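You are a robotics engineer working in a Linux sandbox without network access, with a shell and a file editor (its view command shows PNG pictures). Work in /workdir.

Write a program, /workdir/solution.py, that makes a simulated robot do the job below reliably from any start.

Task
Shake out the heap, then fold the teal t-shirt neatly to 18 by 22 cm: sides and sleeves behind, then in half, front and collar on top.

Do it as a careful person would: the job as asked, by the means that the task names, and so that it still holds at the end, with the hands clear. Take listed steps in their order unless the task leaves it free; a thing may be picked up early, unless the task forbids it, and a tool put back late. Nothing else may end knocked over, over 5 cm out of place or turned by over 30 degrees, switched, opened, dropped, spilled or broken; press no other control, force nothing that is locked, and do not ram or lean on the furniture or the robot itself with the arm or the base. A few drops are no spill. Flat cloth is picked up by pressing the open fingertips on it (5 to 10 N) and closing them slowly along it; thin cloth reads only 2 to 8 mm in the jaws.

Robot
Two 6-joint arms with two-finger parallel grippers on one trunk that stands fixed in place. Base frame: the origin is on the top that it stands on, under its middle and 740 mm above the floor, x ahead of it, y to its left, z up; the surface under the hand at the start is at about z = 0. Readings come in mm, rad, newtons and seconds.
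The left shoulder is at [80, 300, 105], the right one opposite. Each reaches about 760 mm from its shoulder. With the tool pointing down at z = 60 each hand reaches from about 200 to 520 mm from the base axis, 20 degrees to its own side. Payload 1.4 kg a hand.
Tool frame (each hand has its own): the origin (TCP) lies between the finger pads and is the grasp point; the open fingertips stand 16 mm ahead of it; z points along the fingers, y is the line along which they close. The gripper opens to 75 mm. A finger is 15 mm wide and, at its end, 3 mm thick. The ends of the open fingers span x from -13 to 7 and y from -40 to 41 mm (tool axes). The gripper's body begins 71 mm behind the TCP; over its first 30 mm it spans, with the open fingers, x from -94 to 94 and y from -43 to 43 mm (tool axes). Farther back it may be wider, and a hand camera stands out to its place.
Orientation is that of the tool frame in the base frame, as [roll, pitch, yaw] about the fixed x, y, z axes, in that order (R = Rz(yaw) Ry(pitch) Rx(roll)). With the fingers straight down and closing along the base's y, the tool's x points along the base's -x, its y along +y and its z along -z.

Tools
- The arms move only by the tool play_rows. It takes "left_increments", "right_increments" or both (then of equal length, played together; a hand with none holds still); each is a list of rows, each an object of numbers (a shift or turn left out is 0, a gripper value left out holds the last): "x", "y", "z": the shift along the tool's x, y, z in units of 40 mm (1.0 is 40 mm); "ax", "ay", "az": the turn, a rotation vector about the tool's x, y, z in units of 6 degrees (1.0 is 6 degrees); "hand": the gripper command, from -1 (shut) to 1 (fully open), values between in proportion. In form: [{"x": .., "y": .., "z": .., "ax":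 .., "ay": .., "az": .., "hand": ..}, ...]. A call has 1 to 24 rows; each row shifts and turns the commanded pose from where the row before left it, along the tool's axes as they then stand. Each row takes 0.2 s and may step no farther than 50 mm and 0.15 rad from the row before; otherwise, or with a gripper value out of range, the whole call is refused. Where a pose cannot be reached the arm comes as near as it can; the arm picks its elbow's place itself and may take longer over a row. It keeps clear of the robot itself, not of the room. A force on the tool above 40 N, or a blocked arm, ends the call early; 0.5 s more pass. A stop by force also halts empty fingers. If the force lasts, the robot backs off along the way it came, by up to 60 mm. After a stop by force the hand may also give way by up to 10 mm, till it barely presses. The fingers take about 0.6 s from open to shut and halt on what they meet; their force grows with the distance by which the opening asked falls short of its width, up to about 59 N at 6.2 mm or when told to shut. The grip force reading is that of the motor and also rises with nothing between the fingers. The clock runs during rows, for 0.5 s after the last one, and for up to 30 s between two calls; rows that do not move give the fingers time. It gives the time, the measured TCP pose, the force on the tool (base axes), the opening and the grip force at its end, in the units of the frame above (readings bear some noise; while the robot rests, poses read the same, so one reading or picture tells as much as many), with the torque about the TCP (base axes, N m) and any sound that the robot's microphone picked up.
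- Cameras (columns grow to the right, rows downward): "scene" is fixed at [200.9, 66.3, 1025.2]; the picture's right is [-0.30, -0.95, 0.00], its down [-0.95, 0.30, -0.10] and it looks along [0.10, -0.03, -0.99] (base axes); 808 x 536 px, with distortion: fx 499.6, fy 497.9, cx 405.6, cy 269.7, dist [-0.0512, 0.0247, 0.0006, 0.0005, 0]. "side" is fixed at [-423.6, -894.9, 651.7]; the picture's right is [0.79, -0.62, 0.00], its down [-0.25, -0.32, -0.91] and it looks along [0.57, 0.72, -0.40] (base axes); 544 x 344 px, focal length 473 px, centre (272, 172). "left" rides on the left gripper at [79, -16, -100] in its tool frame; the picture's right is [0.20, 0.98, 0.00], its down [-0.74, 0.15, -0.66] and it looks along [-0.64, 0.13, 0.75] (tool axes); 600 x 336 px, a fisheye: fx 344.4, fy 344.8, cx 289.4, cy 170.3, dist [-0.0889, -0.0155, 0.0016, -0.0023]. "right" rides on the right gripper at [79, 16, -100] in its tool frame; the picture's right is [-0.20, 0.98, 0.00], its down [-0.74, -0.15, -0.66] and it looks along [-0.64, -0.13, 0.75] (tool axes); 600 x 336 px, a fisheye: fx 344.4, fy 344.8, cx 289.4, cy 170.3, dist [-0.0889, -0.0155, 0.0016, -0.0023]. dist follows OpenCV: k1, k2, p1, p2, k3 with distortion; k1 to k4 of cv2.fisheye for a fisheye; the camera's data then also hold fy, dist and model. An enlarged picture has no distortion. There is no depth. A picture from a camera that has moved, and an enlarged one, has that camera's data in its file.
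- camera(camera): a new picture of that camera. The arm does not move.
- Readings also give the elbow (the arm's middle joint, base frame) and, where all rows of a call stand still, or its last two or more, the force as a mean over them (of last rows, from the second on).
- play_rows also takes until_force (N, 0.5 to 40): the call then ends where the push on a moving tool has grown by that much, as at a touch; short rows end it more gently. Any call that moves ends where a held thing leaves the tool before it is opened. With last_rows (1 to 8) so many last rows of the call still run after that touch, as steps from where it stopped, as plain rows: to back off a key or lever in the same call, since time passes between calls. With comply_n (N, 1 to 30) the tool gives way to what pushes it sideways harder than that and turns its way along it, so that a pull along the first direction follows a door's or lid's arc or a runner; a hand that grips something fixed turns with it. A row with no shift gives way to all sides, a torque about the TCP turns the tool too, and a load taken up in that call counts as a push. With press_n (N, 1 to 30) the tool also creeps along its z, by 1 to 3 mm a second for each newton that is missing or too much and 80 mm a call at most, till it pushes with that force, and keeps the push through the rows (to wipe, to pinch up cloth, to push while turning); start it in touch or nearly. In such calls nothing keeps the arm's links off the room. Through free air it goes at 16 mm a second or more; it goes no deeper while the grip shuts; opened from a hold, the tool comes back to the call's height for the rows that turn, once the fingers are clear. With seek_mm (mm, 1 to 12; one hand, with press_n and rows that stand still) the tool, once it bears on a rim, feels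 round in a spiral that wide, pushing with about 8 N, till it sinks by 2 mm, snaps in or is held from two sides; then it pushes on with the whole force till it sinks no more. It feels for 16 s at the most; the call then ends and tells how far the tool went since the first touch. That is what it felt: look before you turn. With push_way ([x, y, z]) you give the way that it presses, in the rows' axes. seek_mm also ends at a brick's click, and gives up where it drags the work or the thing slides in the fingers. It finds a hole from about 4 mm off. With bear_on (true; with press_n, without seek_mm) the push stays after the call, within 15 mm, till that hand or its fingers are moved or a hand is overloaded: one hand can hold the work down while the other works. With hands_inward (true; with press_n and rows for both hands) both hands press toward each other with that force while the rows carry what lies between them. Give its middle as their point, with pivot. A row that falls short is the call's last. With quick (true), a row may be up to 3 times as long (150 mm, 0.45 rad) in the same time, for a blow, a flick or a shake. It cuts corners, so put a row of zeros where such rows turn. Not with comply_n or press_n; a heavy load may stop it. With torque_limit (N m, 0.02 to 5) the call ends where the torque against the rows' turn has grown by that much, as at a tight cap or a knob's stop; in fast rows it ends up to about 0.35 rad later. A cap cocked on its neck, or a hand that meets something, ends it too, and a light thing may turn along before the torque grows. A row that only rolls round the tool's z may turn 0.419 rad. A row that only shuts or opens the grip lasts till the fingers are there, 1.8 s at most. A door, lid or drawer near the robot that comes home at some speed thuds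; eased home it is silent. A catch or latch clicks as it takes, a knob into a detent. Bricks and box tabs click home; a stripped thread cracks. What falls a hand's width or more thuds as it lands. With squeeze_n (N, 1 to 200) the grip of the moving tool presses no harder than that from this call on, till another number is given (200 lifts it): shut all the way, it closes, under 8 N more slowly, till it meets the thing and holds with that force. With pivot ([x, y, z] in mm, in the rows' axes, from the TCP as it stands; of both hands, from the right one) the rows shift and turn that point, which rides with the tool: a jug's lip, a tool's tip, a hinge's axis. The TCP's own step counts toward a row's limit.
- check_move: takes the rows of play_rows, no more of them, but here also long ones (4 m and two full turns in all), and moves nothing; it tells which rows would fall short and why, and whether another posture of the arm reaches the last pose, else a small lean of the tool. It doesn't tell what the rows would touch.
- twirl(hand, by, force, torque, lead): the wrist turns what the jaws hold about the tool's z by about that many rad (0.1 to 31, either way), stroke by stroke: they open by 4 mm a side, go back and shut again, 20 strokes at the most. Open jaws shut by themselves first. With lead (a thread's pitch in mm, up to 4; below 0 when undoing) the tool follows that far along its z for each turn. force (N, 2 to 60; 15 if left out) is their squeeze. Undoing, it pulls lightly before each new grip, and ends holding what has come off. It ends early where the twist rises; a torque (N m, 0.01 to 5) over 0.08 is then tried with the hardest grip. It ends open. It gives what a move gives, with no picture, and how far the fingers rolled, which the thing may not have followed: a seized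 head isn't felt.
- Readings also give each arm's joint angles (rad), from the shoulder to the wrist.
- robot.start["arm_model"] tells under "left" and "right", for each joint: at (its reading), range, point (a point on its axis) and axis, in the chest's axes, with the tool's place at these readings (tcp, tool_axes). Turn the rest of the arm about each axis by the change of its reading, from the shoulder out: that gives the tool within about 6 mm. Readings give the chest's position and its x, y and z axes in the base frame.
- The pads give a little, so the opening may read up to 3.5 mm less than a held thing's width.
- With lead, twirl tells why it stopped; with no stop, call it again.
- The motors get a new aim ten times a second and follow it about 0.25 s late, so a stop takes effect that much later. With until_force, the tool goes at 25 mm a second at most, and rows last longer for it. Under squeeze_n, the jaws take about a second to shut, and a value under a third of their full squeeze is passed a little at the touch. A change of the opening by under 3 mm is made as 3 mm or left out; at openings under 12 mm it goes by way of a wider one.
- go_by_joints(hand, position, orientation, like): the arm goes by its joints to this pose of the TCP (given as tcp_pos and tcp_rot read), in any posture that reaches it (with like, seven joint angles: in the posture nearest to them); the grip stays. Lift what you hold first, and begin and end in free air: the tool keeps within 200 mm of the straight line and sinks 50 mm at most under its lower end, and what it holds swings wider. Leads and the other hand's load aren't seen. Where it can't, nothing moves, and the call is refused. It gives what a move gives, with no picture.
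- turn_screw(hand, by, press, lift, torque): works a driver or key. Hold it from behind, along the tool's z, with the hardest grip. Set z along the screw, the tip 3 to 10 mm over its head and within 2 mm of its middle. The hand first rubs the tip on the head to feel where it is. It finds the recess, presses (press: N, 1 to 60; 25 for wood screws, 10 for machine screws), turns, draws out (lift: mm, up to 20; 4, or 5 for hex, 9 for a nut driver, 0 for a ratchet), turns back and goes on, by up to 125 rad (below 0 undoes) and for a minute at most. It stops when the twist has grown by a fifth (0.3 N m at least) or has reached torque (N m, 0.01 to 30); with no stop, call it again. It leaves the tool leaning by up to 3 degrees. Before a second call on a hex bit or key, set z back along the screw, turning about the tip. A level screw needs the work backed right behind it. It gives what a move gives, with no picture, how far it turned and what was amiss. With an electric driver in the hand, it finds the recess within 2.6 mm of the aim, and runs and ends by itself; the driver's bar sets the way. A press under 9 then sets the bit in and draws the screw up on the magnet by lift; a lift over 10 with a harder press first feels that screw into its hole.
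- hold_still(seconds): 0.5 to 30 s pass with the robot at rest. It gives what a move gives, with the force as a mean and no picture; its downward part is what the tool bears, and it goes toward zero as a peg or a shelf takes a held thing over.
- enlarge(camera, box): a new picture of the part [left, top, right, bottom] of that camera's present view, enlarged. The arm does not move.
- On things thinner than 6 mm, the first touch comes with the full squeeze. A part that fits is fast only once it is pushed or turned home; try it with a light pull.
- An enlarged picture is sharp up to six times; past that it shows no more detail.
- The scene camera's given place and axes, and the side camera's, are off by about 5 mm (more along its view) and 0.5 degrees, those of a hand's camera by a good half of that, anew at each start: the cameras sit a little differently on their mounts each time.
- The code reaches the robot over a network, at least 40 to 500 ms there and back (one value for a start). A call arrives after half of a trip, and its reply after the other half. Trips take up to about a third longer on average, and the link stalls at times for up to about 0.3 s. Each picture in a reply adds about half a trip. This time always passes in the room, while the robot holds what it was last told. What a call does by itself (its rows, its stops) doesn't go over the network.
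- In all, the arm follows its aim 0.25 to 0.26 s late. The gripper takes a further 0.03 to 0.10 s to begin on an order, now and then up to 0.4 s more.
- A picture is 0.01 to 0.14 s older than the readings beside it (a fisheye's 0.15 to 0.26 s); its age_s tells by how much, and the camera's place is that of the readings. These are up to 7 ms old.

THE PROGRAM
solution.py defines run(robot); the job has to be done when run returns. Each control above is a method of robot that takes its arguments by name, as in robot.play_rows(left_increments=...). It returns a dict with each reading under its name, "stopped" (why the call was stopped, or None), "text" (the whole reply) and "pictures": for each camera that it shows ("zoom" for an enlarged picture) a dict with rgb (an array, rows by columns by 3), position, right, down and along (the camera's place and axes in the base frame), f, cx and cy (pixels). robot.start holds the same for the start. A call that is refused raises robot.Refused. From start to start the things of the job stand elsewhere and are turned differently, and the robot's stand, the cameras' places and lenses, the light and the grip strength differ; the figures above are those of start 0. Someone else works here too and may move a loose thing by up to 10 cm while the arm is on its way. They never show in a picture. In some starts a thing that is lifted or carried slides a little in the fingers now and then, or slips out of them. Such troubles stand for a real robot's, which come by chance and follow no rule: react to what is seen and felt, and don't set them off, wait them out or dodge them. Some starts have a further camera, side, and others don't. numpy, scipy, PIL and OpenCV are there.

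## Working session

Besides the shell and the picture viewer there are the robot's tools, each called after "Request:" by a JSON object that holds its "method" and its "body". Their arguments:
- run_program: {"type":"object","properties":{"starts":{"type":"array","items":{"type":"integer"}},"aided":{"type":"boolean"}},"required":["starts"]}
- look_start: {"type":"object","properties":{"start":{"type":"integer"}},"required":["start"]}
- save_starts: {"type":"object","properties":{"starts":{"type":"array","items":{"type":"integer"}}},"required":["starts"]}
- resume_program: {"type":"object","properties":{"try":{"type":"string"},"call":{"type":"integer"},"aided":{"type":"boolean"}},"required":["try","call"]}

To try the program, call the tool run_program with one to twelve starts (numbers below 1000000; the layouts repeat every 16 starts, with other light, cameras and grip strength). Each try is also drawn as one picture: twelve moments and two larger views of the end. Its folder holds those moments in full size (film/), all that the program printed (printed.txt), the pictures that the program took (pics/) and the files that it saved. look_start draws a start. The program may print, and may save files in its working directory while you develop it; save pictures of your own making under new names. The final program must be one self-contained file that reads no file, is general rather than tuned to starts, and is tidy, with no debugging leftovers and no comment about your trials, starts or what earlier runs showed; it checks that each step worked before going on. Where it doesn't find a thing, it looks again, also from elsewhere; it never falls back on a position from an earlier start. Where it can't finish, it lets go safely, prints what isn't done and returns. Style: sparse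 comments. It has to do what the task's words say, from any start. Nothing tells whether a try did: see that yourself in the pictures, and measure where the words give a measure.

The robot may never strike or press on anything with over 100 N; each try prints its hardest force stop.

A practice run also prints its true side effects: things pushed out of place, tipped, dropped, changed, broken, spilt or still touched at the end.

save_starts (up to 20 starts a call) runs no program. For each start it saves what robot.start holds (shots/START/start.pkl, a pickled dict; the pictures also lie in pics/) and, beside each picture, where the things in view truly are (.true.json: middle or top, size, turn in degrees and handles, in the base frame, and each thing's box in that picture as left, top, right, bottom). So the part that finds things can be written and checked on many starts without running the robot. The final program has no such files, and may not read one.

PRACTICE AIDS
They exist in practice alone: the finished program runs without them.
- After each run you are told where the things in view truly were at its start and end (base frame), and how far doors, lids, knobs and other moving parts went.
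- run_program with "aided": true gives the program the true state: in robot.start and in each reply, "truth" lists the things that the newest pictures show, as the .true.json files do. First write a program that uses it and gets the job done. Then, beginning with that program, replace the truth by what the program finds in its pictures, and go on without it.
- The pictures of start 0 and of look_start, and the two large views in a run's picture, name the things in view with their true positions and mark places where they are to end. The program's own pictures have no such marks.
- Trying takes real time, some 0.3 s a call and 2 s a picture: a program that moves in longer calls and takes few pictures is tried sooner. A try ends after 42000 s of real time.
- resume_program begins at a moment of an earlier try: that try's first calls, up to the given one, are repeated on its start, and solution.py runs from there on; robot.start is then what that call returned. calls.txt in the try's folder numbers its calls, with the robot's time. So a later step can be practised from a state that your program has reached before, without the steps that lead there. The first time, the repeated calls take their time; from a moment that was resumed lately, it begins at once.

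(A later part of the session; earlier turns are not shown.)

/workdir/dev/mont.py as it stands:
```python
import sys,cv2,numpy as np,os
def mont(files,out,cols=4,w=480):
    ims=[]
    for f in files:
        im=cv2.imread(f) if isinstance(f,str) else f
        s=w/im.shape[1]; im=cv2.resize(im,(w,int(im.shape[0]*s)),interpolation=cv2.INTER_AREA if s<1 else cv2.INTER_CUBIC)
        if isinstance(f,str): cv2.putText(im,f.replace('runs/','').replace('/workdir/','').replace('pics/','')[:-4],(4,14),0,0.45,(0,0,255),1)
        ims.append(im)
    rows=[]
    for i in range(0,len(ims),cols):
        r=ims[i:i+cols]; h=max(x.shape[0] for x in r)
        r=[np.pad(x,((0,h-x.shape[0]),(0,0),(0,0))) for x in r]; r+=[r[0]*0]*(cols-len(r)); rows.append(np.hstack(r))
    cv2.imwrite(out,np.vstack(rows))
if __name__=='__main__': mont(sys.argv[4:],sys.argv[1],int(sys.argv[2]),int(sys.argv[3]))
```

```bash
cd /workdir && for s in 1 12 6; do echo == $s; ls runs/021_start$s/*.jpg | xargs -n1 basename | tr '\n' ' '; echo; grep -n -A200 'frame' runs/021_start$s/log.txt | cut -c1-210 | head -60; done
```

```text
== 1
v01_take_hold.jpg v02_take_tail.jpg v03_spread.jpg v04_regrip.jpg v05_spread.jpg v06_take_hold.jpg v07_lay_by_hem.jpg v08_lay_by_hem.jpg v09_fold_side.jpg v10_turn_over.jpg v11_turn_over.jpg v12_fold_side.jpg v13_turn_over.jpg v14_turn_over.jpg v15_take_shoulders.jpg v16_fold_in_half.jpg z08_lay_by_hem.jpg z09_fold_side.jpg z12_fold_side.jpg z15_take_shoulders.jpg 
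44:frame [81.32 -3.02] [1.   0.04] 428.43582576899666
45-    pinch left [376.7  183.38] closing 52 fingers [ 0.16 -0.13 -0.98]
46-    pinch right [119.74 144.71] closing 93 fingers [-0.29 -0.01 -0.96]
47-#43 [92.8|2096] grasp l [372 187  61] e[-4  4  1] F[-3  2 -1] o35.9 f0 t0 | r [120 143  59] e[ 0 -2 -1] F[-3 -7 -3] o35.9 f0 t2
48-#45 [95.2|2124] grasp l [380 185   6] e[ 3  1 13] F[ 0  1 11] o35.9 f0 t0 | r [117 147  11] e[-2  3 18] F[1 0 5] o35.9 f0 t1
49-#46 [96.5|2158] grasp l [379 181   6] e[ 2 -2 13] F[0 0 6] o2.9 f60 t-0 | r [116 145  11] e[-3  0 18] F[2 1 6] o2.3 f60 t1
50-#47 [99.2|2221] turn_over l [377  73  27] e[-5  2  2] F[-3  3 -1] o2.9 f60 t5 | r [124  76  19] e[ 1  4 -1] F[2 2 2] o2.1 f60 t42
51-#48    v10_turn_over area 66370 print 0 open 0.71 top 55.0 [[74, -147, 2], [94, 87, 14], [399, 98, 10], [381, -117, 1], [490, 22, 2]]
52-excess {'left': np.float64(22.91473296264467), 'right': np.float64(-0.7487135762667982)}
53-#49 [101.3|2279] turn_over l [378  32  27] e[-5  1  2] F[-4  4  0] o2.9 f60 t5 | r [123  75  19] e[ 0  3 -1] F[1 2 0] o2.1 f60 t42
54-#50    v11_turn_over area 55582 print 0 open 0.67 top 49.0 [[74, -147, 2], [94, 87, 13], [401, 58, 9], [381, -117, 1], [491, 21, 2]]
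55-excess {'left': np.float64(-8.8742309139737), 'right': np.float64(2.389482842394156)}
56-#51 [105.9|2375] turn_over l [286 412 164] e[-4  2 -1] F[-2 -1 -2] o74.7 f0 t0 | r [ 287 -408  164] e[-3  2 -1] F[-2  2 -2] o75.0 f0 t1
57-#52    v12_fold_side area 95510 print 0 open 0.65 top 42.0 [[75, -150, 3], [91, 38, 22], [399, 61, 11], [381, -117, 1], [491, 21, 2]]
58:frame [ 83.09 -11.04] [1.   0.04] 424.57786400695556
59-    pinch right [ 388.37 -162.69] closing 133 fingers [ 0.15  0.14 -0.98]
60-    pinch left [ 132.81 -140.15] closing 92 fingers [-0.29 -0.01 -0.96]
61-#55 [110.4|2388] grasp l [ 137 -140   66] e[4 0 6] F[-2  4 -1] o35.7 f0 t-1 | r [ 380 -167   61] e[-8 -4  1] F[-3 -1 -2] o35.9 f0 t-0
62-#57 [112.5|2408] grasp l [ 135 -142    9] e[ 2 -2 16] F[ 3 -2  6] o35.7 f0 t-1 | r [ 389 -162    4] e[ 1  0 11] F[ 0 -1  8] o35.9 f0 t-0
63-#58 [114.2|2458] grasp l [ 133 -139    9] e[ 0  1 16] F[0 4 4] o2.5 f60 t-1 | r [ 388 -160    4] e[ 0  3 11] F[0 1 5] o2.3 f60 t0
64-#59 [116.9|2539] turn_over l [ 133 -106   19] e[ 2 -5  2] F[ 2 -2  1] o2.3 f60 t-43 | r [380 -73  26] e[-6 -2  1] F[-5 -3 -1] o2.3 f60 t-5
65-#60    v13_turn_over area 44285 print 0 open 0.52 top 48.0 [[107, -150, 16], [88, 39, 21], [394, 55, 12], [380, -106, 18], [485, 18, 2]]
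66-excess {'right': np.float64(1.8547445578925856), 'left': np.float64(3.992405849874692)}
67-#61 [118.6|2602] turn_over l [133 -99  19] e[ 2 -6  2] F[ 0 -4 -1] o2.3 f60 t-43 | r [380 -71  26] e[-5 -2  1] F[-4 -4 -1] o2.3 f60 t-5
68-#62    v14_turn_over area 43127 print 0 open 0.51 top 48.0 [[112, -145, 19], [89, 39, 21], [394, 55, 11], [378, -103, 18], [485, 18, 2]]
69-excess {'right': np.float64(0.42705827330009427), 'left': np.float64(-1.7824539622188702)}
70-#63 [127.7|2762] turn_over l [290 408 166] e[ 0 -2  1] F[-2 -1 -2] o75.0 f0 t-1 | r [ 286 -411  163] e[-4 -1 -2] F[-2  2 -2] o75.0 f0 t-0
71-#64    v15_take_shoulders area 69356 print 0 open 0.48 top 42.0 [[71, -80, 8], [92, 56, 21], [396, 56, 11], [362, -103, 19], [483, 9, 2]]
72-strip [77.22 19.56] [ 1.   -0.09] 417.0913673421543 [array([80.22, 94.63]), array([72.27, 96.09])]
73-    pinch left [484.95  68.23] closing 40 fingers [ 0.35 -0.42 -0.84]
74-    pinch right [444.23 -95.31] closing 130 fingers [ 0.42  0.35 -0.84]
75-#66 [131.0|2772] grasp l [485  74  58] e[ 0  6 -2] F[-2  3  0] o35.9 f0 t0 | r [439 -97  61] e[-6 -2  1] F[-3 -2 -1] o35.9 f0 t-0
76-#68 [133.1|2790] grasp l [495  67  13] e[10 -2 20] F[-1  1  4] o35.9 f0 t1 | r [452 -91   8] e[ 8  4 15] F[-2 -1  4] o35.9 f0 t-0
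77-#69 [134.4|2823] grasp l [494  64  13] e[ 9 -4 20] F[-1  0  6] o1.1 f60 t0 | r [452 -90   8] e[ 8  5 15] F[ 1 -1  3] o2.1 f60 t-0
78-#70 [135.9|2864] fold_in_half l [500  63  17] e[-2  0  3] F[-5  2  0] o1.1 f60 t-1 | r [457 -90  15] e[-3  1  1] F[-5 -1 -1] o2.1 f60 t-0
79-#71    v16_fold_in_half area 72539 print 0 open 0.51 top 42.0 [[78, -93, 9], [101, 62, 22], [413, 58, 12], [378, -107, 20], [498, 7, 2]]
80-hem [85.15 18.84]
81-plan refused left hand would fall short: row 11, 12, 13 (row 11: the arm would meet the robot's body; short by 51.0 mm and 0.349 rad; another posture of the arm reaches the last pose)
82-   ! ['stopped in row 3 (left hand): the held thing left the tool; the commanded pose is now the measured one']
83-#74 [139.2|2936] turn_over l [462  67  58] e[0 0 0] F[ 0  0 -1] o0.0 f46 t1 | r [420 -84  59] e[0 0 0] F[0 0 0] o2.1 f60 t-1
84-Traceback (most recent call last):
85-  File "solution.py", line 988, in run
86-    try: experiment(Job(Spy(robot)))
87-         ~~~~~~~~~~^^^^^^^^^^^^^^^^^
88-  File "solution.py", line 997, in experiment
89-    job.fold_in_half()
90-    ~~~~~~~~~~~~~~~~^^
91-  File "solution.py", line 908, in fold_in_half
92:    self.turn_over(self.choose(HalfFold(arms, frame, posture) for posture in HalfFold.POSTURES))
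93-    ~~~~~~~~~~~~~~^^^^^^^^^^^^^^^^^^^^^^^^^^^^^^^^^^^^^^^^^^^^^^^^^^^^^^^^^^^^^^^^^^^^^^^^^^^^^^
94-  File "solution.py", line 853, in turn_over
95-    arms.move(*fold.carry, holding=SIDES)
96-    ~~~~~~~~~^^^^^^^^^^^^^^^^^^^^^^^^^^^^
97-  File "solution.py", line 929, in move
98-    try: _move(self, *steps, **kw)
99-         ~~~~~^^^^^^^^^^^^^^^^^^^^
100-  File "solution.py", line 276, in move
101-    raise Setback(f"a move ended early: {self.state['stopped'] or short[0]}")
102-<run_path>.Setback: a move ended early: stopped in row 3 (left hand): the held thing left the tool; the commanded pose is now the measured one
103-
== 12
v01_take_hold.jpg v02_take_tail.jpg v03_spread.jpg v04_regrip.jpg v05_spread.jpg v06_take_hold.jpg v07_lay_by_hem.jpg v08_lay_by_hem.jpg v09_fold_side.jpg v10_turn_over.jpg v11_turn_over.jpg v12_turn_over.jpg v13_fold_side.jpg v14_turn_over.jpg z08_lay_by_hem.jpg z09_fold_side.jpg z13_fold_side.jpg 
44:frame [83.91  0.11] [ 1. -0.] 424.07816660855286
45-    pinch left [383.04 216.  ] closing 49 fingers [ 0.16 -0.14 -0.98]
46-    pinch right [128.95 146.  ] closing 90 fingers [-0.29  0.   -0.96]
47-#43 [96.1|2104] grasp l [377 221  59] e[-6  5 -1] F[-1  1  0] o35.8 f0 t0 | r [130 148  60] e[1 2 0] F[-2 -6 -2] o36.0 f0 t3
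48-#45 [98.3|2128] grasp l [386 217   4] e[ 2  1 11] F[-1  0  7] o35.8 f0 t1 | r [128 151  13] e[-1  5 20] F[4 6 8] o36.0 f0 t1
49-#46 [104.3|2283] grasp l [385 215   3] e[ 2 -1 10] F[-1  1  7] o2.0 f51 t-0 | r [126 145  14] e[-3 -1 21] F[ 0 -2  5] o3.9 f7 t1
50-#47 [107.0|2352] turn_over l [380  17  29] e[-3  3  4] F[-4  3 -1] o2.0 f51 t5 | r [130  81  26] e[1 8 6] F[0 1 1] o3.6 f6 t44
51-#48    v10_turn_over area 56446 print 0 open 0.69 top 39.0 [[91, -160, 2], [98, 108, 20], [394, 33, 15], [391, -167, 1], [492, 7, 2]]
52-excess {'left': np.float64(5.156051089432781), 'right': np.float64(15.974406506186547)}
53-#49 [109.2|2433] turn_over l [382   6  29] e[-1  0  4] F[-2  3  0] o2.0 f51 t5 | r [130  55  25] e[2 9 5] F[1 3 0] o3.6 f6 t44
54-#50    v11_turn_over area 54217 print 0 open 0.67 top 38.0 [[90, -162, 2], [98, 82, 20], [395, 26, 17], [391, -167, 1], [492, 7, 2]]
55-excess {'left': np.float64(4.860349429651237), 'right': np.float64(-23.437765721949507)}
56-#51 [111.0|2491] turn_over l [381  -3  28] e[-2  0  3] F[-2  3 -1] o2.0 f51 t5 | r [130  55  25] e[2 9 5] F[1 3 0] o3.6 f6 t44
57-#52    v12_turn_over area 52558 print 0 open 0.67 top 38.0 [[90, -162, 2], [98, 82, 20], [395, 18, 17], [391, -167, 1], [493, 7, 2]]
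58-excess {'left': np.float64(-2.725632594046939), 'right': np.float64(-23.422736390345243)}
59-#53 [115.7|2592] turn_over l [290 413 166] e[0 3 1] F[-3 -1 -2] o75.0 f0 t0 | r [ 290 -407  161] e[ 0  3 -4] F[-3  2 -2] o74.9 f0 t0
60-#54    v13_fold_side area 94117 print 0 open 0.64 top 34.0 [[81, -177, 2], [96, 43, 9], [386, 10, 17], [391, -167, 1], [485, 12, 2]]
61:frame [ 79.   -68.87] [0.98 0.22] 432.4224235528624
62-    pinch right [ 415.98 -168.12] closing 144 fingers [ 0.12  0.17 -0.98]
63-    pinch left [ 146.71 -166.12] closing 103 fingers [-0.29 -0.06 -0.96]
64-#57 [120.2|2607] grasp l [ 147 -166   66] e[0 0 6] F[-2  5 -2] o36.0 f0 t-3 | r [ 411 -171   62] e[-5 -3  2] F[0 0 1] o35.9 f0 t-0
65-#59 [122.4|2636] grasp l [ 145 -169   12] e[-2 -3 19] F[ 2 -3  6] o36.0 f0 t-1 | r [ 418 -167    7] e[ 2  1 14] F[0 0 8] o35.9 f0 t-1
66-#60 [124.3|2695] grasp l [ 142 -167   12] e[-5 -1 19] F[-1  0  5] o3.1 f52 t-1 | r [ 417 -167    6] e[ 1  1 13] F[0 0 5] o2.3 f51 t-1
67-#61 [127.1|2775] turn_over l [ 146 -175   24] e[  0 -15  23] F[ 0 -1  4] o3.0 f51 t-47 | r [388 -67  28] e[-4 -3  3] F[-1 -2  0] o2.3 f51 t-5
68-#62    v14_turn_over area 45055 print 0 open 0.55 top 50.0 [[90, -199, 5], [92, 44, 9], [383, 7, 17], [396, -93, 20], [483, 12, 2]]
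69-excess {'right': np.float64(-0.3507733262732202), 'left': np.float64(-0.3507733262732202)}
70-   ! ["left hand out of reach, approached as far as the arm can: row 1 (row 1: the arm can't take that pose from this posture; short by 0.0 mm and 0.087 rad)"]
71-#63 [129.6|2843] turn_over l [ 146 -178   30] e[0 0 0] F[0 0 1] o22.0 f0 t-48 | r [390 -64  28] e[-2 -1  3] F[-2 -1  0] o22.4 f0 t-5
72-Traceback (most recent call last):
73-  File "solution.py", line 988, in run
74-    try: experiment(Job(Spy(robot)))
75-         ~~~~~~~~~~^^^^^^^^^^^^^^^^^
76-  File "solution.py", line 996, in experiment
77-    job.fold_side('right', ('left',))
78-    ~~~~~~~~~~~~~^^^^^^^^^^^^^^^^^^^^
79-  File "solution.py", line 877, in fold_side
80-    return self.turn_over(fold)
81-           ~~~~~~~~~~~~~~^^^^^^
82-  File "solution.py", line 861, in turn_over
83-    arms.move(*fold.leave(end), self.retreat(SIDES)[1])
84-    ~~~~~~~~~^^^^^^^^^^^^^^^^^^^^^^^^^^^^^^^^^^^^^^^^^^
85-  File "solution.py", line 929, in move
86-    try: _move(self, *steps, **kw)
87-         ~~~~~^^^^^^^^^^^^^^^^^^^^
88-  File "solution.py", line 276, in move
89-    raise Setback(f"a move ended early: {self.state['stopped'] or short[0]}")
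90-<run_path>.Setback: a move ended early: left hand out of reach, approached as far as the arm can: row 1
91-
== 6
v01_take_hold.jpg v02_take_tail.jpg v03_take_tail.jpg v04_spread.jpg v05_take_tail.jpg v06_spread.jpg v07_regrip.jpg v08_spread.jpg v09_take_hold.jpg v10_lay_by_hem.jpg v11_lay_by_hem.jpg v12_fold_side.jpg v13_turn_over.jpg v14_fold_side.jpg z11_lay_by_hem.jpg z12_fold_side.jpg z14_fold_side.jpg 
63:frame [75.03 -7.31] [1.   0.07] 429.5183047506917
64-    pinch left [366.62 192.61] closing 53 fingers [ 0.17 -0.13 -0.98]
65-    pinch right [110.29 136.94] closing 94 fingers [-0.29 -0.02 -0.96]
66-#59 [137.5|3765] grasp l [365 197  61] e[-2  4  1] F[-1  1 -1] o36.0 f0 t0 | r [118 136  62] e[ 8 -1  2] F[-2 -6 -2] o35.6 f0 t3
67-#61 [139.0|3782] grasp l [371 194   4] e[ 5  1 11] F[-1  1  8] o36.0 f0 t1 | r [114 140   7] e[ 4  3 14] F[2 4 5] o35.6 f0 t1
68-#62 [140.5|3817] grasp l [370 191   4] e[ 3 -1 11] F[ 0 -1  4] o3.2 f55 t-0 | r [113 137   8] e[ 2  1 15] F[1 0 5] o3.2 f54 t1
69-#63 [143.2|3876] turn_over l [372  67  27] e[-3  1  2] F[ 0  2 -1] o3.2 f54 t6 | r [115  77  19] e[ 0  3 -1] F[ 3  4 -1] o3.2 f54 t43
70-#64    v13_turn_over area 63124 print 0 open 0.7 top 56.0 [[76, -159, 4], [83, 84, 34], [378, 76, 8], [393, -141, 1], [492, 27, 2]]
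71-excess {'left': np.float64(1.8575341694477459), 'right': np.float64(-15.783906114675055)}
72-#65 [147.2|3929] turn_over l [291 407 165] e[ 1 -3  0] F[-2 -1 -2] o75.2 f0 t0 | r [ 289 -405  162] e[-1  5 -3] F[-2  2 -2] o74.8 f0 t1
73-#66    v14_fold_side area 96755 print 0 open 0.66 top 39.0 [[77, -162, 3], [80, 4, 26], [374, 75, 16], [393, -141, 1], [490, 28, 2]]
74:frame [ 73.   -48.33] [0.98 0.19] 438.60150078747404
75-Traceback (most recent call last):
76-  File "solution.py", line 988, in run
77-    try: experiment(Job(Spy(robot)))
78-         ~~~~~~~~~~^^^^^^^^^^^^^^^^^
79-  File "solution.py", line 996, in experiment
80-    job.fold_side('right', ('left',))
81-    ~~~~~~~~~~~~~^^^^^^^^^^^^^^^^^^^^
82-  File "solution.py", line 868, in fold_side
83:    fold = self.choose((SideFold(self.arms, view, frame, side, inset, posture) for posture in SideFold.POSTURES),
84-                       lambda fold: self.raised(fold.grip, 60), lambda fold: fold.grip,
85-                       lambda fold: self.opening(SIDES, 0, fold.grip))
86-  File "solution.py", line 845, in choose
87-    if self.arms.reaches(*(step(fold) for step in lead), *fold.carry, fold.step(end), *fold.leave(end)):
88-       ~~~~~~~~~~~~~~~~~^^^^^^^^^^^^^^^^^^^^^^^^^^^^^^^^^^^^^^^^^^^^^^^^^^^^^^^^^^^^^^^^^^^^^^^^^^^^^^^
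89-  File "solution.py", line 254, in reaches
90-    for side, poses in self.path(steps).items():
91-                       ~~~~~~~~~^^^^^^^
92-  File "solution.py", line 973, in path
93-    out = _path(self, steps); least = (999,)
94-  File "solution.py", line 225, in path
95-    legs[side] = start, end, first, turn_between(first, last)
96-                                    ~~~~~~~~~~~~^^^^^^^^^^^^^
97-  File "solution.py", line 46, in turn_between
98-    return Rotation.from_matrix(axes.T @ other).as_rotvec()
99-           ~~~~~~~~~~~~~~~~~~~~^^^^^^^^^^^^^^^^
100-  File "scipy/spatial/transform/_rotation.pyx", line 1159, in scipy.spatial.transform._rotation.Rotation.from_matrix
102-    u, s, vh = gufunc(a, signature=signature)
103-               ~~~~~~^^^^^^^^^^^^^^^^^^^^^^^^
105-    raise LinAlgError("SVD did not converge")
106-numpy.linalg.LinAlgError: SVD did not converge
107-
```

```bash
cd /workdir && python3 dev/mont.py dev/m.png 3 620 runs/021_start1/z09*.jpg runs/021_start1/z12*.jpg runs/021_start1/z15*.jpg runs/021_start12/z09*.jpg runs/021_start12/z13*.jpg runs/021_start6/z14*.jpg; python3 dev/mont.py dev/m2.png 3 620 runs/021_start1/v10*.jpg runs/021_start1/v11*.jpg runs/021_start1/v13*.jpg runs/021_start12/v10*.jpg runs/021_start12/v11*.jpg runs/021_start6/v13*.jpg
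```

```text
(no output)
```

View /workdir/dev/m.png

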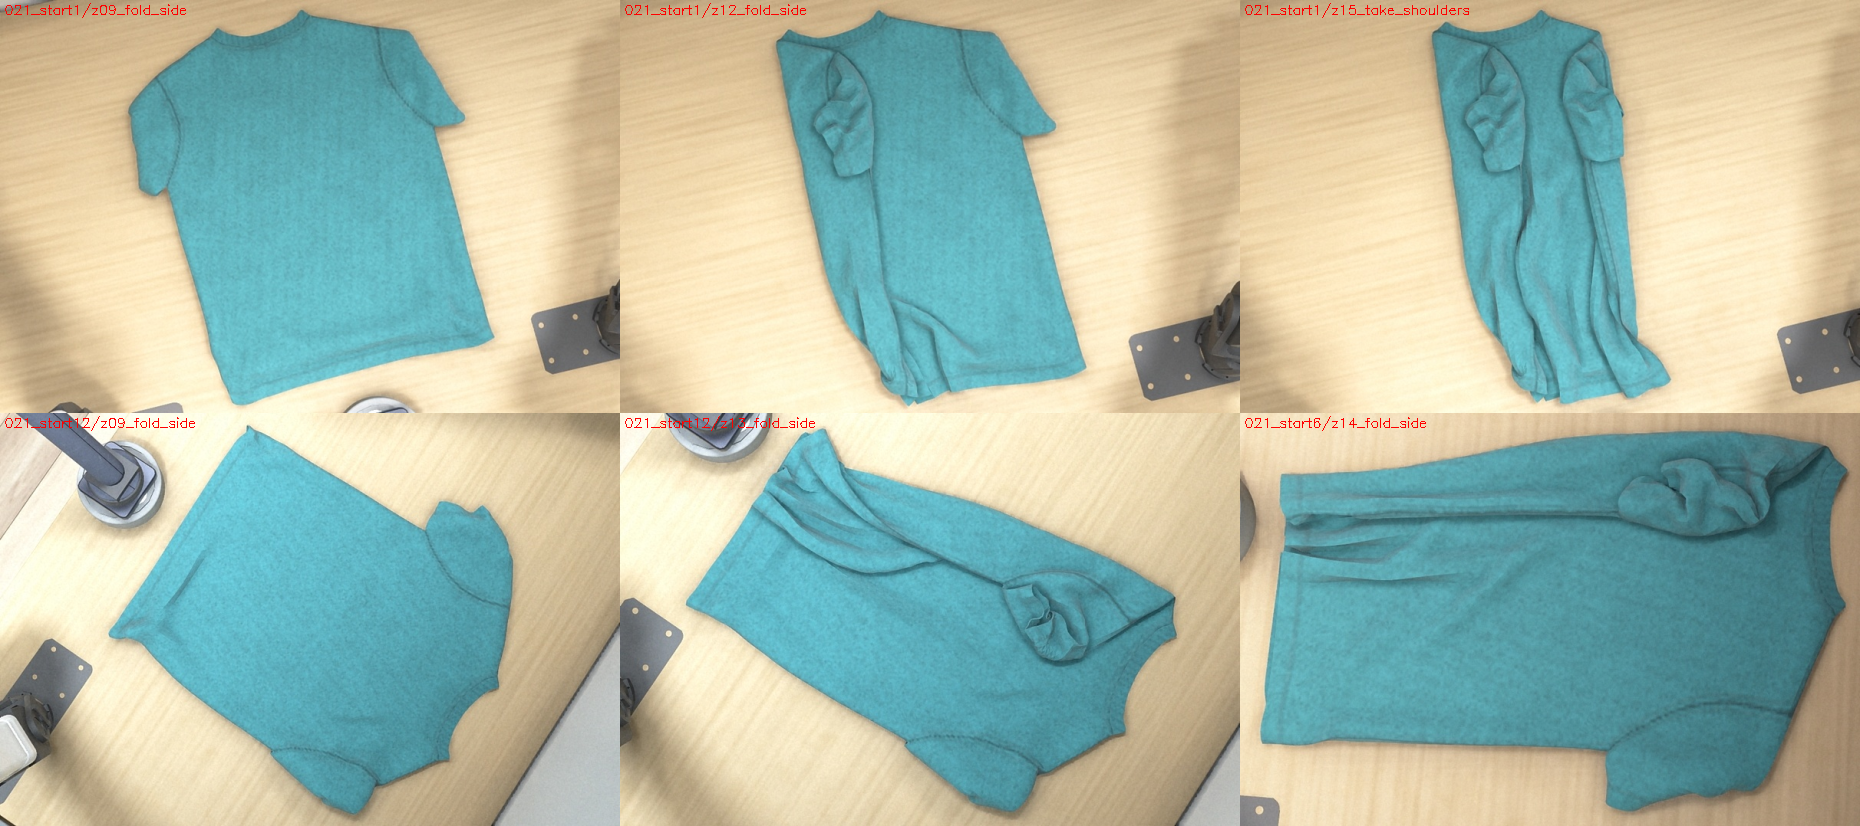

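View /workdir/dev/m2.png

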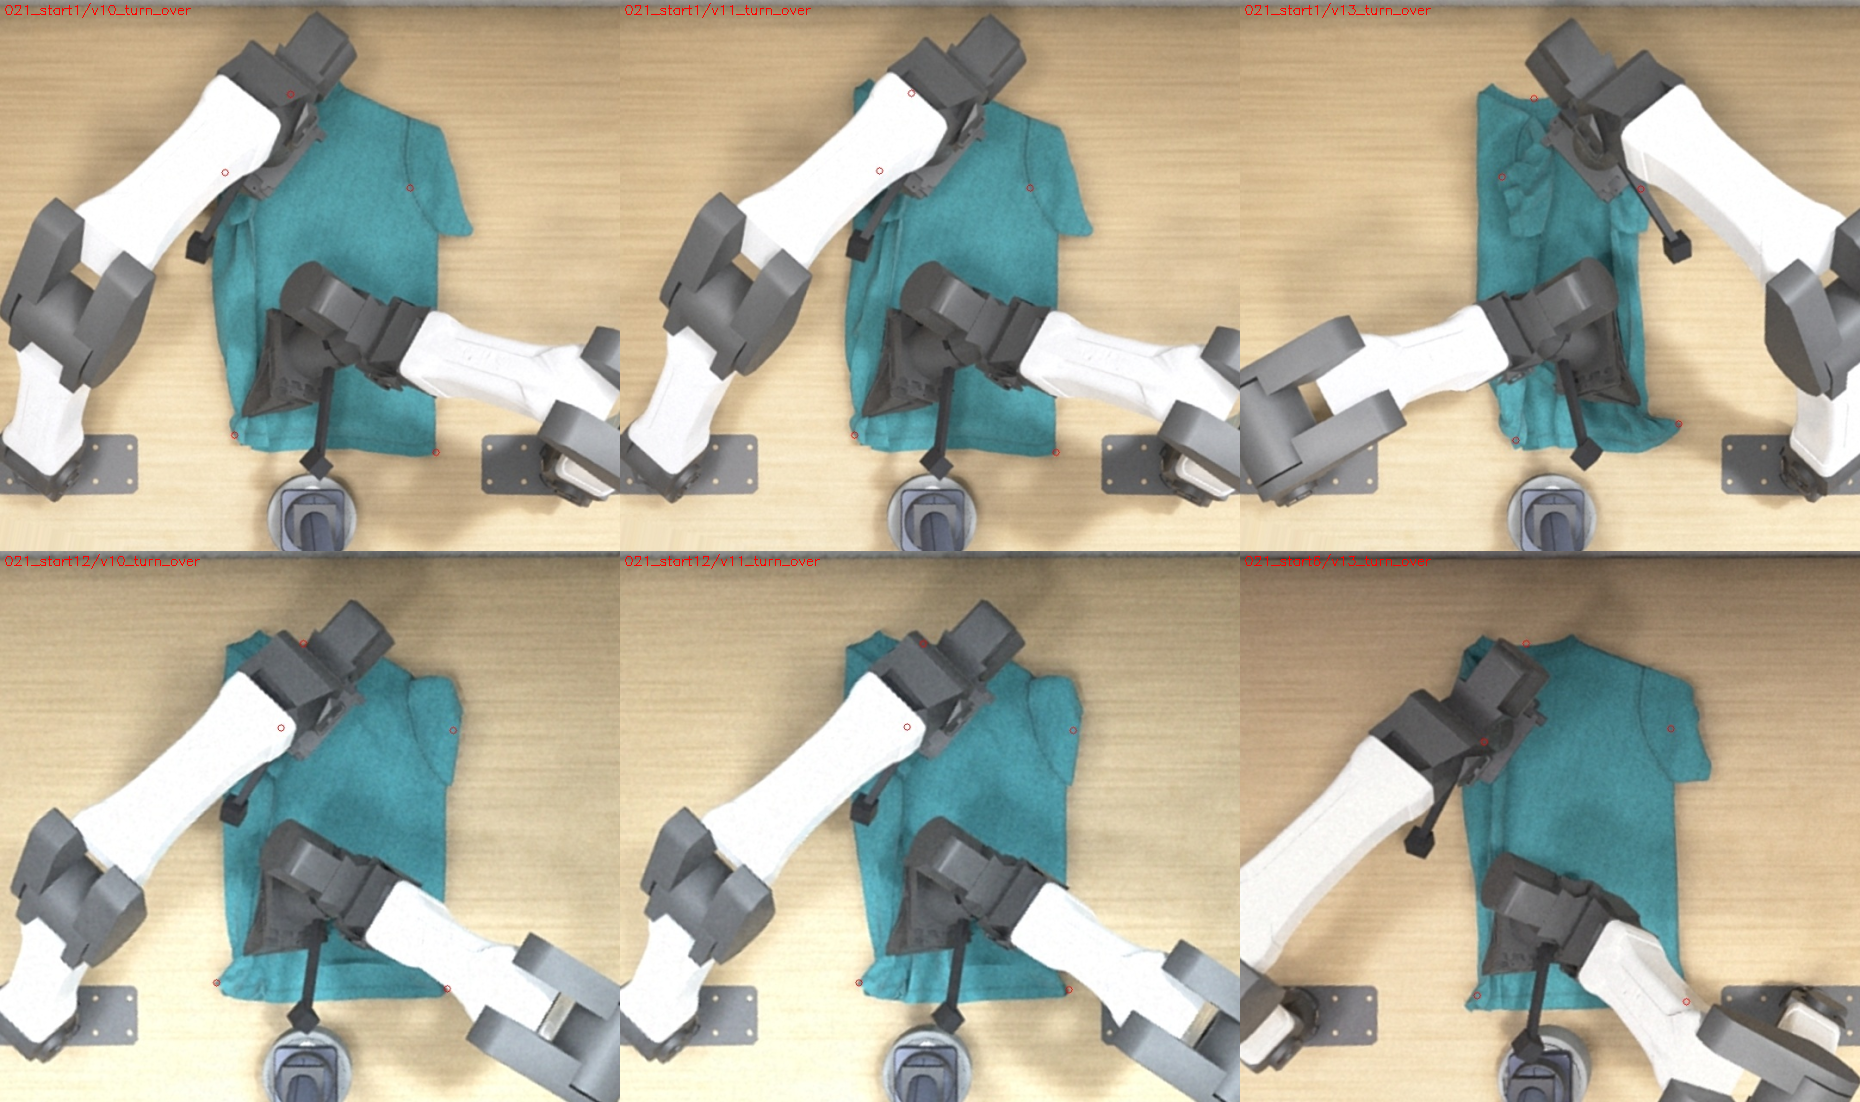

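```bash
cd /workdir && grep -n -A42 'class SideFold' dev/part1_v2.py; grep -n -B1 -A32 'def fold_side' dev/part2_v2.py; cut -c1-220 runs/019_start4/log.txt | head -60; ls runs/019_start4 runs/018_start4 runs/017_start4
```

```text
251-
252:    def fold_side(self, side, frame):
253-        """One hand turns the sleeve over while the other comes across and turns the edge near the hem."""
254-        arms, view, helper, sign = self.arms, self.survey(), OTHER[side], SIGN[side]
255-        W, turn = V[side], spin(UP * angle(frame.along))
256-
257-        def plan(near, lean, toward):
258-            s = {side: frame.length - W["u"], helper: near}
259-            edge, arc = {}, {}
260-            for hand in SIDES:
261-                edge[hand] = frame.reach(view, side, s[hand] - 8, s[hand] + 8)[1]
262-                opposite = frame.reach(view, helper, s[hand] - 25, s[hand] + 25)[1]
263-                line = np.clip(FOLDED_WIDTH - opposite, 82, 98) if opposite < 115 else FOLDED_WIDTH / 2
264-                print("edge", hand, edge[hand], opposite)
265-                arc[hand] = swing(edge[hand] - 12, line + W["line"][hand == helper], W["low"][hand == helper], 9)
266-
267-            def step(places, share, gap=None, **pace):
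268-                axes = {side: spin([sign * 0.14 * share, 0, 0]) @ mirrored_axes(side, toward, 12, 0),
269-                        helper: spin([0, np.radians(lean), 0]) @ mirrored_axes(helper, -90, W["tilt"] * share, -90)}
270-                return dict({hand: arms.like(hand, at(frame.world(s[hand], v * sign), z), turn @ axes[hand], gap)
271-                             for hand, (v, z) in places.items()}, **pace)
272-
273-            end = {hand: arc[hand][-1] for hand in SIDES}
274-            return (step({hand: (edge[hand] - W["inset"][hand == helper], 0) for hand in SIDES}, 0, 36),
275-                    [step({hand: arc[hand][row] for hand in SIDES}, (row + 1) / 9) for row in range(9)],
276-                    [step(end, 1, 22), step({hand: end[hand] + W["wipe"][hand == helper] for hand in SIDES}, 1, pace=15),
277-                     step({side: (end[side][0] + 10, 100), helper: (-100, 90)}, 1),
278-                     {hand: arms.parked(hand, 75) for hand in SIDES}])
279-
280-        self.fold((plan(*choice) for choice in ((45, 17, -41), (45, 13, -45), (60, 12, -41), (75, 8, -35), (92, 0, -33))), view)
281-
282-    def fold_in_half(self):
283-        """Both hands carry the shoulders' corners to the hem, low, so that the sleeves stay in."""
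284-        arms, view = self.arms, self.survey()
began 23:01:01 /workdir/runs/019_start4 {'relax': 10, 'hem_taut': 6, 'far': 522, 'near': 84, 'half_inset': 12, 'half_gap': 40, 'half_line': 2, 'half_low': 28, 'half_z': 80, 'half_wipe': (-14, -3), 'left': {'u': 125, 'ins
#1    v01_experiment area 132722 print 8296 open 0.9 top 29.0 [[72, 166, 9], [51, -140, 6], [393, -146, 1], [366, 154, 1], [479, -16, 2]]
frame [63.91  9.71] [ 1.   -0.07] 309.3390871845401 10.33908718454012 421.6859634062225
#2    v02_fold_side area 132719 print 8284 open 0.9 top 29.0 [[72, 166, 9], [51, -140, 6], [393, -146, 1], [366, 154, 1], [479, -16, 2]]
edge left 198.62364878026654 182.17035121671412
edge right 147.0370056968592 152.9760426829663
    pinch left [372.34 179.57] closing 45 fingers [ 0.15 -0.15 -0.98]
    pinch right [117.95 146.51] closing 86 fingers [-0.29  0.02 -0.96]
#5 [75.5|15] grasp l [372 187  65] e[0 7 5] F[-1  2  0] o36.0 f0 t0 | r [116 146  67] e[-2  0  7] F[-1 -7 -1] o35.6 f0 t1
#7 [76.9|28] grasp l [381 182   5] e[ 9  3 12] F[1 1 2] o36.0 f0 t0 | r [115 149   8] e[-3  3 15] F[2 3 5] o35.8 f0 t1
#8 [77.9|46] grasp l [380 181   5] e[ 8  1 12] F[ 1 -1  4] o1.6 f55 t-0 | r [114 149   8] e[-4  3 15] F[1 1 5] o2.2 f55 t1
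#9 [80.3|86] fold l [362   3  33] e[1 4 8] F[-2  4  0] o1.6 f55 t5 | r [108  55  18] e[-4  1 -2] F[2 2 0] o2.2 f55 t42
#10    v03_fold area 54833 print 632 open 0.72 top 38.0 [[58, 52, 11], [51, -140, 4], [393, -146, 1], [360, 24, 12], [478, -15, 2]]
#12 [84.5|130] fold l [294 413 167] e[4 3 2] F[-2 -1 -3] o74.6 f0 t-0 | r [ 288 -404  164] e[-2  6 -1] F[-2  2 -2] o74.9 f0 t0
#13    v04_fold_side area 106221 print 5861 open 0.72 top 37.0 [[60, 53, 12], [51, -140, 4], [393, -146, 1], [359, 21, 12], [478, -15, 2]]
edge left 152.2855894907039 98.48669915736956
edge right 178.2063315014972 93.54009151587974
    pinch left [  99.33 -138.2 ] closing 86 fingers [-0.29  0.02 -0.96]
    pinch right [ 348.92 -178.5 ] closing 127 fingers [ 0.17  0.13 -0.98]
#16 [87.4|139] grasp l [ 108 -135   66] e[8 3 6] F[-1  6 -2] o35.6 f0 t-0 | r [ 342 -182   59] e[-7 -3 -1] F[-2 -2 -2] o35.9 f0 t0
#18 [88.8|149] grasp l [ 107 -141   10] e[ 8 -3 17] F[ 0 -1  6] o35.6 f0 t-1 | r [ 350 -178    3] e[ 1  0 10] F[ 1 -1 10] o35.9 f0 t0
#19 [94.5|244] grasp l [ 105 -139   11] e[ 6 -1 18] F[ 0 -1  5] o2.9 f55 t-1 | r [ 347 -173    4] e[-1  5 11] F[-1  0  7] o6.2 f8 t1
#20 [97.0|297] fold l [113 -32  23] e[ 7 -1  3] F[ 2 -3 -1] o2.7 f55 t-42 | r [350 -51  27] e[-8 -1  2] F[-2 -3 -1] o5.9 f6 t-5
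#21    v05_fold area 38563 print 14 open 0.5 top 49.0 [[53, 45, 12], [72, -52, 24], [397, -48, 13], [355, 19, 12], [474, -17, 2]]
#23 [101.0|354] fold l [297 410 164] e[ 7  0 -1] F[-2 -3 -2] o75.0 f0 t-1 | r [ 289 -412  160] e[-1 -2 -5] F[-2  2 -2] o75.0 f0 t-1
#24    v06_fold_in_half area 71774 print 1775 open 0.5 top 49.0 [[53, 45, 12], [55, -7, 17], [399, -46, 11], [354, 20, 11], [474, -17, 2]]
strip [54.53 19.73] [ 1.   -0.09] 171.35439653902938 1.6456034609706194 427.63945647862965
{'left': array([397.09,  74.65]), 'right': array([411.14, -61.77])}
plan refused right hand would fall short: row 14, 15 (row 14: the arm would meet the robot's body; short by 26.0 mm and 0.0 rad; another posture of the arm reaches the last pose)
    ? arms apart (6, 'row', 27, 'balls', 5, 5)
plan refused right hand would fall short: row 14, 15 (row 14: the arm would meet the robot's body; short by 25.0 mm and 0.017 rad; another posture of the arm reaches the last pose)
plan refused right hand would fall short: row 15, 16 (row 15: the arm would meet the robot's body; short by 29.0 mm and 0.035 rad; another posture of the arm reaches the last pose)
plan refused right hand would fall short: row 15, 16 (row 15: the arm would meet the robot's body; short by 22.0 mm and 0.017 rad; another posture of the arm reaches the last pose)
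plan refused right hand would fall short: row 14, 15 (row 14: the arm would meet the robot's body; short by 10.0 mm and 0.0 rad; another posture of the arm reaches the last pose)
    ? arms apart (6, 'row', 30, 'balls', 5, 5)
plan refused right hand would fall short: row 14, 15 (row 14: the arm would meet the robot's body; short by 8.0 mm and 0.0 rad; another posture of the arm reaches the last pose)
plan refused right hand would fall short: row 15, 16 (row 15: the arm would meet the robot's body; short by 19.0 mm and 0.0 rad; another posture of the arm reaches the last pose)
    ? arms apart (14, 'row', 30, 'balls', 5, 5)
plan refused right hand would fall short: row 15, 16 (row 15: the arm would meet the robot's body; short by 5.0 mm and 0.0 rad; another posture of the arm reaches the last pose)
    pinch left [456.59  59.73] closing 40 fingers [ 0.35 -0.42 -0.84]
    pinch right [458.78 -77.4 ] closing 130 fingers [ 0.42  0.35 -0.84]
#35 [104.5|371] grasp l [459  66  66] e[3 6 6] F[-4  3  0] o40.0 f0 t0 | r [456 -80  59] e[-3 -2 -1] F[-4 -2 -2] o40.0 f0 t0
#37 [105.9|386] grasp l [468  59  14] e[12 -1 21] F[1 0 2] o40.0 f0 t1 | r [464 -73   8] e[ 6  4 15] F[-1 -1  2] o40.0 f0 t-0
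#38 [107.3|420] grasp l [467  57  13] e[11 -3 20] F[0 0 3] o2.1 f55 t0 | r [465 -71   8] e[ 6  6 15] F[0 1 3] o2.9 f55 t0
#39 [112.0|544] fold l [127  75  40] e[ 5 -7 12] F[2 0 2] o2.1 f55 t-2 | r [ 97 -44  39] e[ 0  9 11] F[1 2 3] o2.9 f55 t1
#40    v07_fold area 19999 print 0 open 0.22 top 45.0 [[70, 42, 13], [68, -8, 9], [106, -51, 9], [138, 50, 17], [128, 2, 33]]
#42 [115.6|629] fold l [294 414 165] e[4 4 0] F[-2 -2 -2] o75.0 f0 t-0 | r [ 288 -410  165] e[-2  0  0] F[-2  1 -2] o75.0 f0 t-0
#43    v08_fold_in_half area 31545 print 57 open 0.23 top 63.0 [[70, 40, 12], [69, -6, 9], [106, -49, 13], [139, 51, 19], [127, 4, 34]]
folded ((151.51217651367188, 5.1097564697265625), (179.00949096679688, 188.50662231445312), 83.6598129272461) 31545 57
runs/017_start4:
calls.txt
film
film.png
log.txt
pics
printed.txt
solution.py
v01_experiment.jpg
v01_experiment.pkl
v02_fold_side.jpg
v02_fold_side.pkl
v03_fold_side.jpg
v03_fold_side.pkl
v04_fold_side.jpg
v04_fold_side.pkl
v05_fold_side.jpg
v05_fold_side.pkl
v06_fold_in_half.jpg
v06_fold_in_half.pkl
z02_fold_side.jpg
z03_fold_side.jpg
z04_fold_side.jpg
z05_fold_side.jpg
z06_fold_in_half.jpg

runs/018_start4:
calls.txt
film
film.png
log.txt
pics
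printed.txt
probe.pkl
solution.py

runs/019_start4:
calls.txt
film
film.png
log.txt
pics
printed.txt
solution.py
v01_experiment.jpg
v01_experiment.pkl
v02_fold_side.jpg
v02_fold_side.pkl
v03_fold.jpg
v03_fold.pkl
v04_fold_side.jpg
v04_fold_side.pkl
v05_fold.jpg
v05_fold.pkl
v06_fold_in_half.jpg
v06_fold_in_half.pkl
v07_fold.jpg
v07_fold.pkl
v08_fold_in_half.jpg
v08_fold_in_half.pkl
z02_fold_side.jpg
z03_fold.jpg
z04_fold_side.jpg
z05_fold.jpg
z06_fold_in_half.jpg
z07_fold.jpg
z08_fold_in_half.jpg
```

```bash
cd /workdir && head -1 runs/019_start4/log.txt | cut -c150-900; python3 dev/mont.py dev/m.png 3 620 runs/019_start4/z04*.jpg runs/019_start4/z06*.jpg runs/019_start4/z08*.jpg runs/020_start4/z0*half*.jpg; ls runs/020_start4; cat runs/021_start9/log.txt | grep -A30 frame | cut -c1-200 | head -40; sed -n 1,200p dev/top.py | head -40; cat dev/fake3.py
```

```text
low': 28, 'half_z': 80, 'half_wipe': (-14, -3), 'left': {'u': 125, 'inset': (9, 7), 'tilt': 45, 'line': (6, -1), 'low': (25, 20), 'wipe': ((-35, 0), (-25, -3))}, 'right': {'u': 125, 'inset': (9, 7), 'tilt': 45, 'line': (14, 5), 'low': (25, 20), 'wipe': ((-35, 0), (-25, -3))}}
calls.txt
film
film.png
log.txt
pics
printed.txt
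solution.py
v01_fold_in_half.jpg
v01_fold_in_half.pkl
v02_fold.jpg
v02_fold.pkl
v03_fold_in_half.jpg
v03_fold_in_half.pkl
z01_fold_in_half.jpg
z02_fold.jpg
z03_fold_in_half.jpg
frame [74.79 -6.43] [1.   0.08] 422.80081502646476
    pinch left [357.36 191.43] closing 54 fingers [ 0.17 -0.12 -0.98]
    pinch right [107.62 143.78] closing 95 fingers [-0.29 -0.02 -0.96]
#43 [93.8|2740] grasp l [354 194  64] e[-3  2  4] F[ 1 -1  1] o35.9 f0 t0 | r [112 147  65] e[4 3 5] F[-2 -7 -1] o35.9 f0 t2
#45 [95.7|2758] grasp l [361 191   3] e[ 4  0 10] F[0 0 9] o35.9 f0 t1 | r [109 146   6] e[ 2  2 13] F[-1 -3  2] o35.9 f0 t1
#46 [98.1|2821] grasp l [361 188   3] e[ 4 -3 10] F[0 0 6] o3.8 f52 t-0 | r [108 141   6] e[ 0 -2 13] F[ 0 -3  3] o2.7 f52 t0
#47 [100.7|2892] turn_over l [362  80  26] e[-4  4  1] F[-3  2  0] o3.8 f52 t5 | r [112  72  17] e[-2  3 -3] F[ 2  2 -1] o2.4 f52 t42
#48    v10_turn_over area 66507 print 0 open 0.71 top 44.0 [[74, -155, 2], [77, 87, 32], [365, 79, 10], [391, -127, 1], [484, 30, 2]]
excess {'left': np.float64(0.3768841488892276), 'right': np.float64(12.038409831007293)}
#49 [102.4|2936] turn_over l [363  78  26] e[-4  3  1] F[-2  2  0] o3.8 f52 t5 | r [115  53  18] e[ 0  5 -2] F[0 2 1] o2.4 f52 t42
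#50    v11_turn_over area 67037 print 0 open 0.7 top 44.0 [[74, -156, 2], [76, 67, 38], [365, 76, 10], [391, -127, 1], [484, 30, 2]]
excess {'left': np.float64(-2.5197792169089097), 'right': np.float64(6.835732040508255)}
#51 [103.8|2976] turn_over l [363  78  26] e[-4  3  1] F[-1  2  0] o3.8 f52 t5 | r [116  42  18] e[ 0  5 -2] F[ 0  3 -2] o2.4 f52 t42
#52    v12_turn_over area 67746 print 0 open 0.7 top 44.0 [[74, -156, 2], [77, 55, 36], [365, 76, 10], [391, -127, 1], [484, 30, 2]]
excess {'left': np.float64(-3.1940813119314937), 'right': np.float64(4.485996153010127)}
#53 [105.3|3025] turn_over l [363  78  26] e[-4  2  1] F[-1  1  0] o3.8 f52 t5 | r [118  34  19] e[ 1  5 -1] F[ 1  3 -1] o2.4 f52 t42
#54 [108.9|3087] turn_over l [291 409 166] e[ 1 -1  1] F[-2 -1 -1] o74.8 f0 t0 | r [ 291 -405  162] e[ 1  5 -3] F[ 0  1 -1] o75.1 f0 t0
#55    v13_fold_side area 104143 print 0 open 0.7 top 46.0 [[77, -162, 2], [70, 11, 17], [372, 77, 18], [391, -127, 1], [484, 30, 2]]
frame [65.47 -6.17] [1.   0.07] 430.6629267332872
    pinch right [ 383.7  -164.55] closing 135 fingers [ 0.15  0.15 -0.98]
    pinch left [ 121.22 -149.63] closing 94 fingers [-0.29 -0.02 -0.96]
#58 [112.9|3100] grasp l [ 119 -147   60] e[-2  2  0] F[-3  5 -2] o35.6 f0 t-0 | r [ 379 -170   61] e[-5 -6  1] F[-2 -1 -1] o35.9 f0 t-0
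#60 [114.8|3118] grasp l [ 119 -153    5] e[-2 -3 12] F[ 1 -2  5] o35.9 f0 t-1 | r [ 387 -166    6] e[ 3 -1 13] F[1 0 9] o35.9 f0 t-1
#61 [116.0|3148] grasp l [ 119 -153    5] e[-2 -3 12] F[ 1 -1  1] o0.0 f40 t-1 | r [ 384 -161    6] e[ 1  3 13] F[-1  0  8] o2.2 f52 t1
setback: the left hand holds no cloth
#62 [119.8|3198] let_go l [291 410 165] e[1 0 0] F[-2 -2 -2] o74.8 f0 t-0 | r [ 292 -405  161] e[ 2  5 -4] F[-2  0 -2] o75.1 f0 t0
#63    v14_fold_side area 104255 print 0 open 0.71 top 46.0 [[75, -170, 2], [71, 8, 17], [372, 77, 19], [386, -118, 1], [484, 30, 2]]
frame [65.26 -8.95] [1.   0.08] 431.65591045785175
    ? arms apart (9, 'row', 8, 'balls', 6, 9)
    pinch right [ 384.55 -147.74] closing 136 fingers [ 0.15  0.15 -0.98]
    pinch left [ 122.32 -151.77] closing 95 fingers [-0.29 -0.02 -0.96]
    ? arms apart (9, 'row', 8, 'balls', 6, 9)
#66 [123.6|3211] grasp l [ 126 -145   64] e[3 7 4] F[-1  6 -2] o35.9 f0 t0 | r [ 381 -154   62] e[-3 -6  2] F[-1 -1 -1] o35.9 f0 t-0
#68 [125.4|3228] grasp l [ 125 -152    6] e[ 2  0 13] F[0 0 3] o35.9 f0 t-1 | r [ 389 -149    6] e[ 4 -1 13] F[0 0 8] o35.9 f0 t-1
#69 [126.6|3260] grasp l [ 123 -151    5] e[ 1  0 12] F[1 1 1] o0.0 f41 t-1 | r [ 387 -146    6] e[ 3  2 13] F[0 1 9] o3.5 f52 t0
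setback: the left hand holds no cloth
#70 [130.4|3310] let_go l [292 407 167] e[ 2 -3  2] F[-3 -2 -3] o75.1 f0 t-0 | r [ 291 -406  163] e[ 1  4 -2] F[-1  1  0] o75.1 f0 t0
#71    v15_fold_side area 102594 print 0 open 0.7 top 46.0 [[71, -172, 2], [67, 1, 17], [368, 74, 19], [386, -114, 1], [482, 30, 2]]
frame [ 61.88 -16.1 ] [1.  0.1] 432.48562350929484
    ? arms apart (5, 'row', 8, 'balls', 6, 9)
"""metric top views with a grid from saved zooms: top.py out.png cols pkl..."""
import sys,pickle,os
exec(open('/workdir/dev/part1.py').read())
def top(f,k=1.15,x0=30,x1=570,y=240):
    d=pickle.load(open(f,'rb')); run=os.path.dirname(f); no=int(run.split('_start')[-1])
    pic=d.get('zoom',d['scene']); ov=Overhead(d['scene'])
    first=sorted(g for g in os.listdir(run) if g.endswith('.pkl'))[0]
    X,Y=np.meshgrid(np.arange(x1,x0,-1/k),np.arange(y,-y,-1/k),indexing='ij')
    got={}
    class O(Overhead):
        def set_up(s,p,shift,scale): got['c']=shift,scale; Overhead.set_up(s,p,shift,scale)
    O(pickle.load(open(os.path.join(run,first),'rb'))['scene']); shift,scale=got['c']
    z=(X+1j*Y)*scale+shift; P=np.dstack([z.real,z.imag,np.full(X.shape,8.)])
    im=cv2.remap(d['scene']['rgb'],project(d['scene'],P),None,cv2.INTER_CUBIC)
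    if 'zoom' in d: cv2.remap(pic['rgb'],project(pic,P),None,cv2.INTER_CUBIC,dst=im,borderMode=cv2.BORDER_TRANSPARENT)
    im=np.ascontiguousarray(im[...,::-1])
    for x in range(50,x1,50):
        for yy in range(-200,201,50): cv2.drawMarker(im,(int((y-yy)*k),int((x1-x)*k)),(0,0,255) if yy==0 or x%100==0 and yy%100==0 else (0,0,0),cv2.MARKER_CROSS,5)
        if x%100==0: cv2.putText(im,str(x),(2,int((x1-x)*k)+4),0,.4,(0,0,160))
    cv2.putText(im,os.path.basename(run)+'/'+os.path.basename(f)[:-4],(2,12),0,.45,(0,0,255)); return im
ims=[top(f) for f in sys.argv[3:]]; c=int(sys.argv[2]); ims+=[ims[0]*0]*(-len(ims)%c)
cv2.imwrite(sys.argv[1],np.vstack([np.hstack(ims[i:i+c]) for i in range(0,len(ims),c)]))
"""kinematic stand-in that feeds given saved pictures in turn: fake3.py START pkl..."""
import sys,os,pickle,runpy,numpy as np
sys.path.insert(0,'/workdir/dev')
from fake import Fake
class F(Fake):
    def camera(s,camera):
        f=sys._getframe(1); names=[]
        while f: names.append(f.f_code.co_name); f=f.f_back
        if 'grasp' not in names: s.i+=1
        d=pickle.load(open(s.files[min(s.i,len(s.files)-1)],'rb'))
        r=s.reply(); r['pictures'][camera]=d['scene']; s.t+=.3; return r
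    def reply(s):
        r=Fake.reply(s); tip={k:s.p[k]+s.R[k]@[-3,0,16] for k in s.p}
        for k in s.p: r[k+'_tcp_pos'][2]+=max(0,2-tip[k][2])
        return r
no=int(sys.argv[1]); files=[os.path.abspath(f) for f in sys.argv[2:]]
d=f'/tmp/fake/x_start{no}'; os.makedirs(d,exist_ok=True); os.chdir(d)
r=F(no%16); r.i=-1; r.files=files
runpy.run_path('/workdir/solution.py')['run'](r); print(open('log.txt').read())
```

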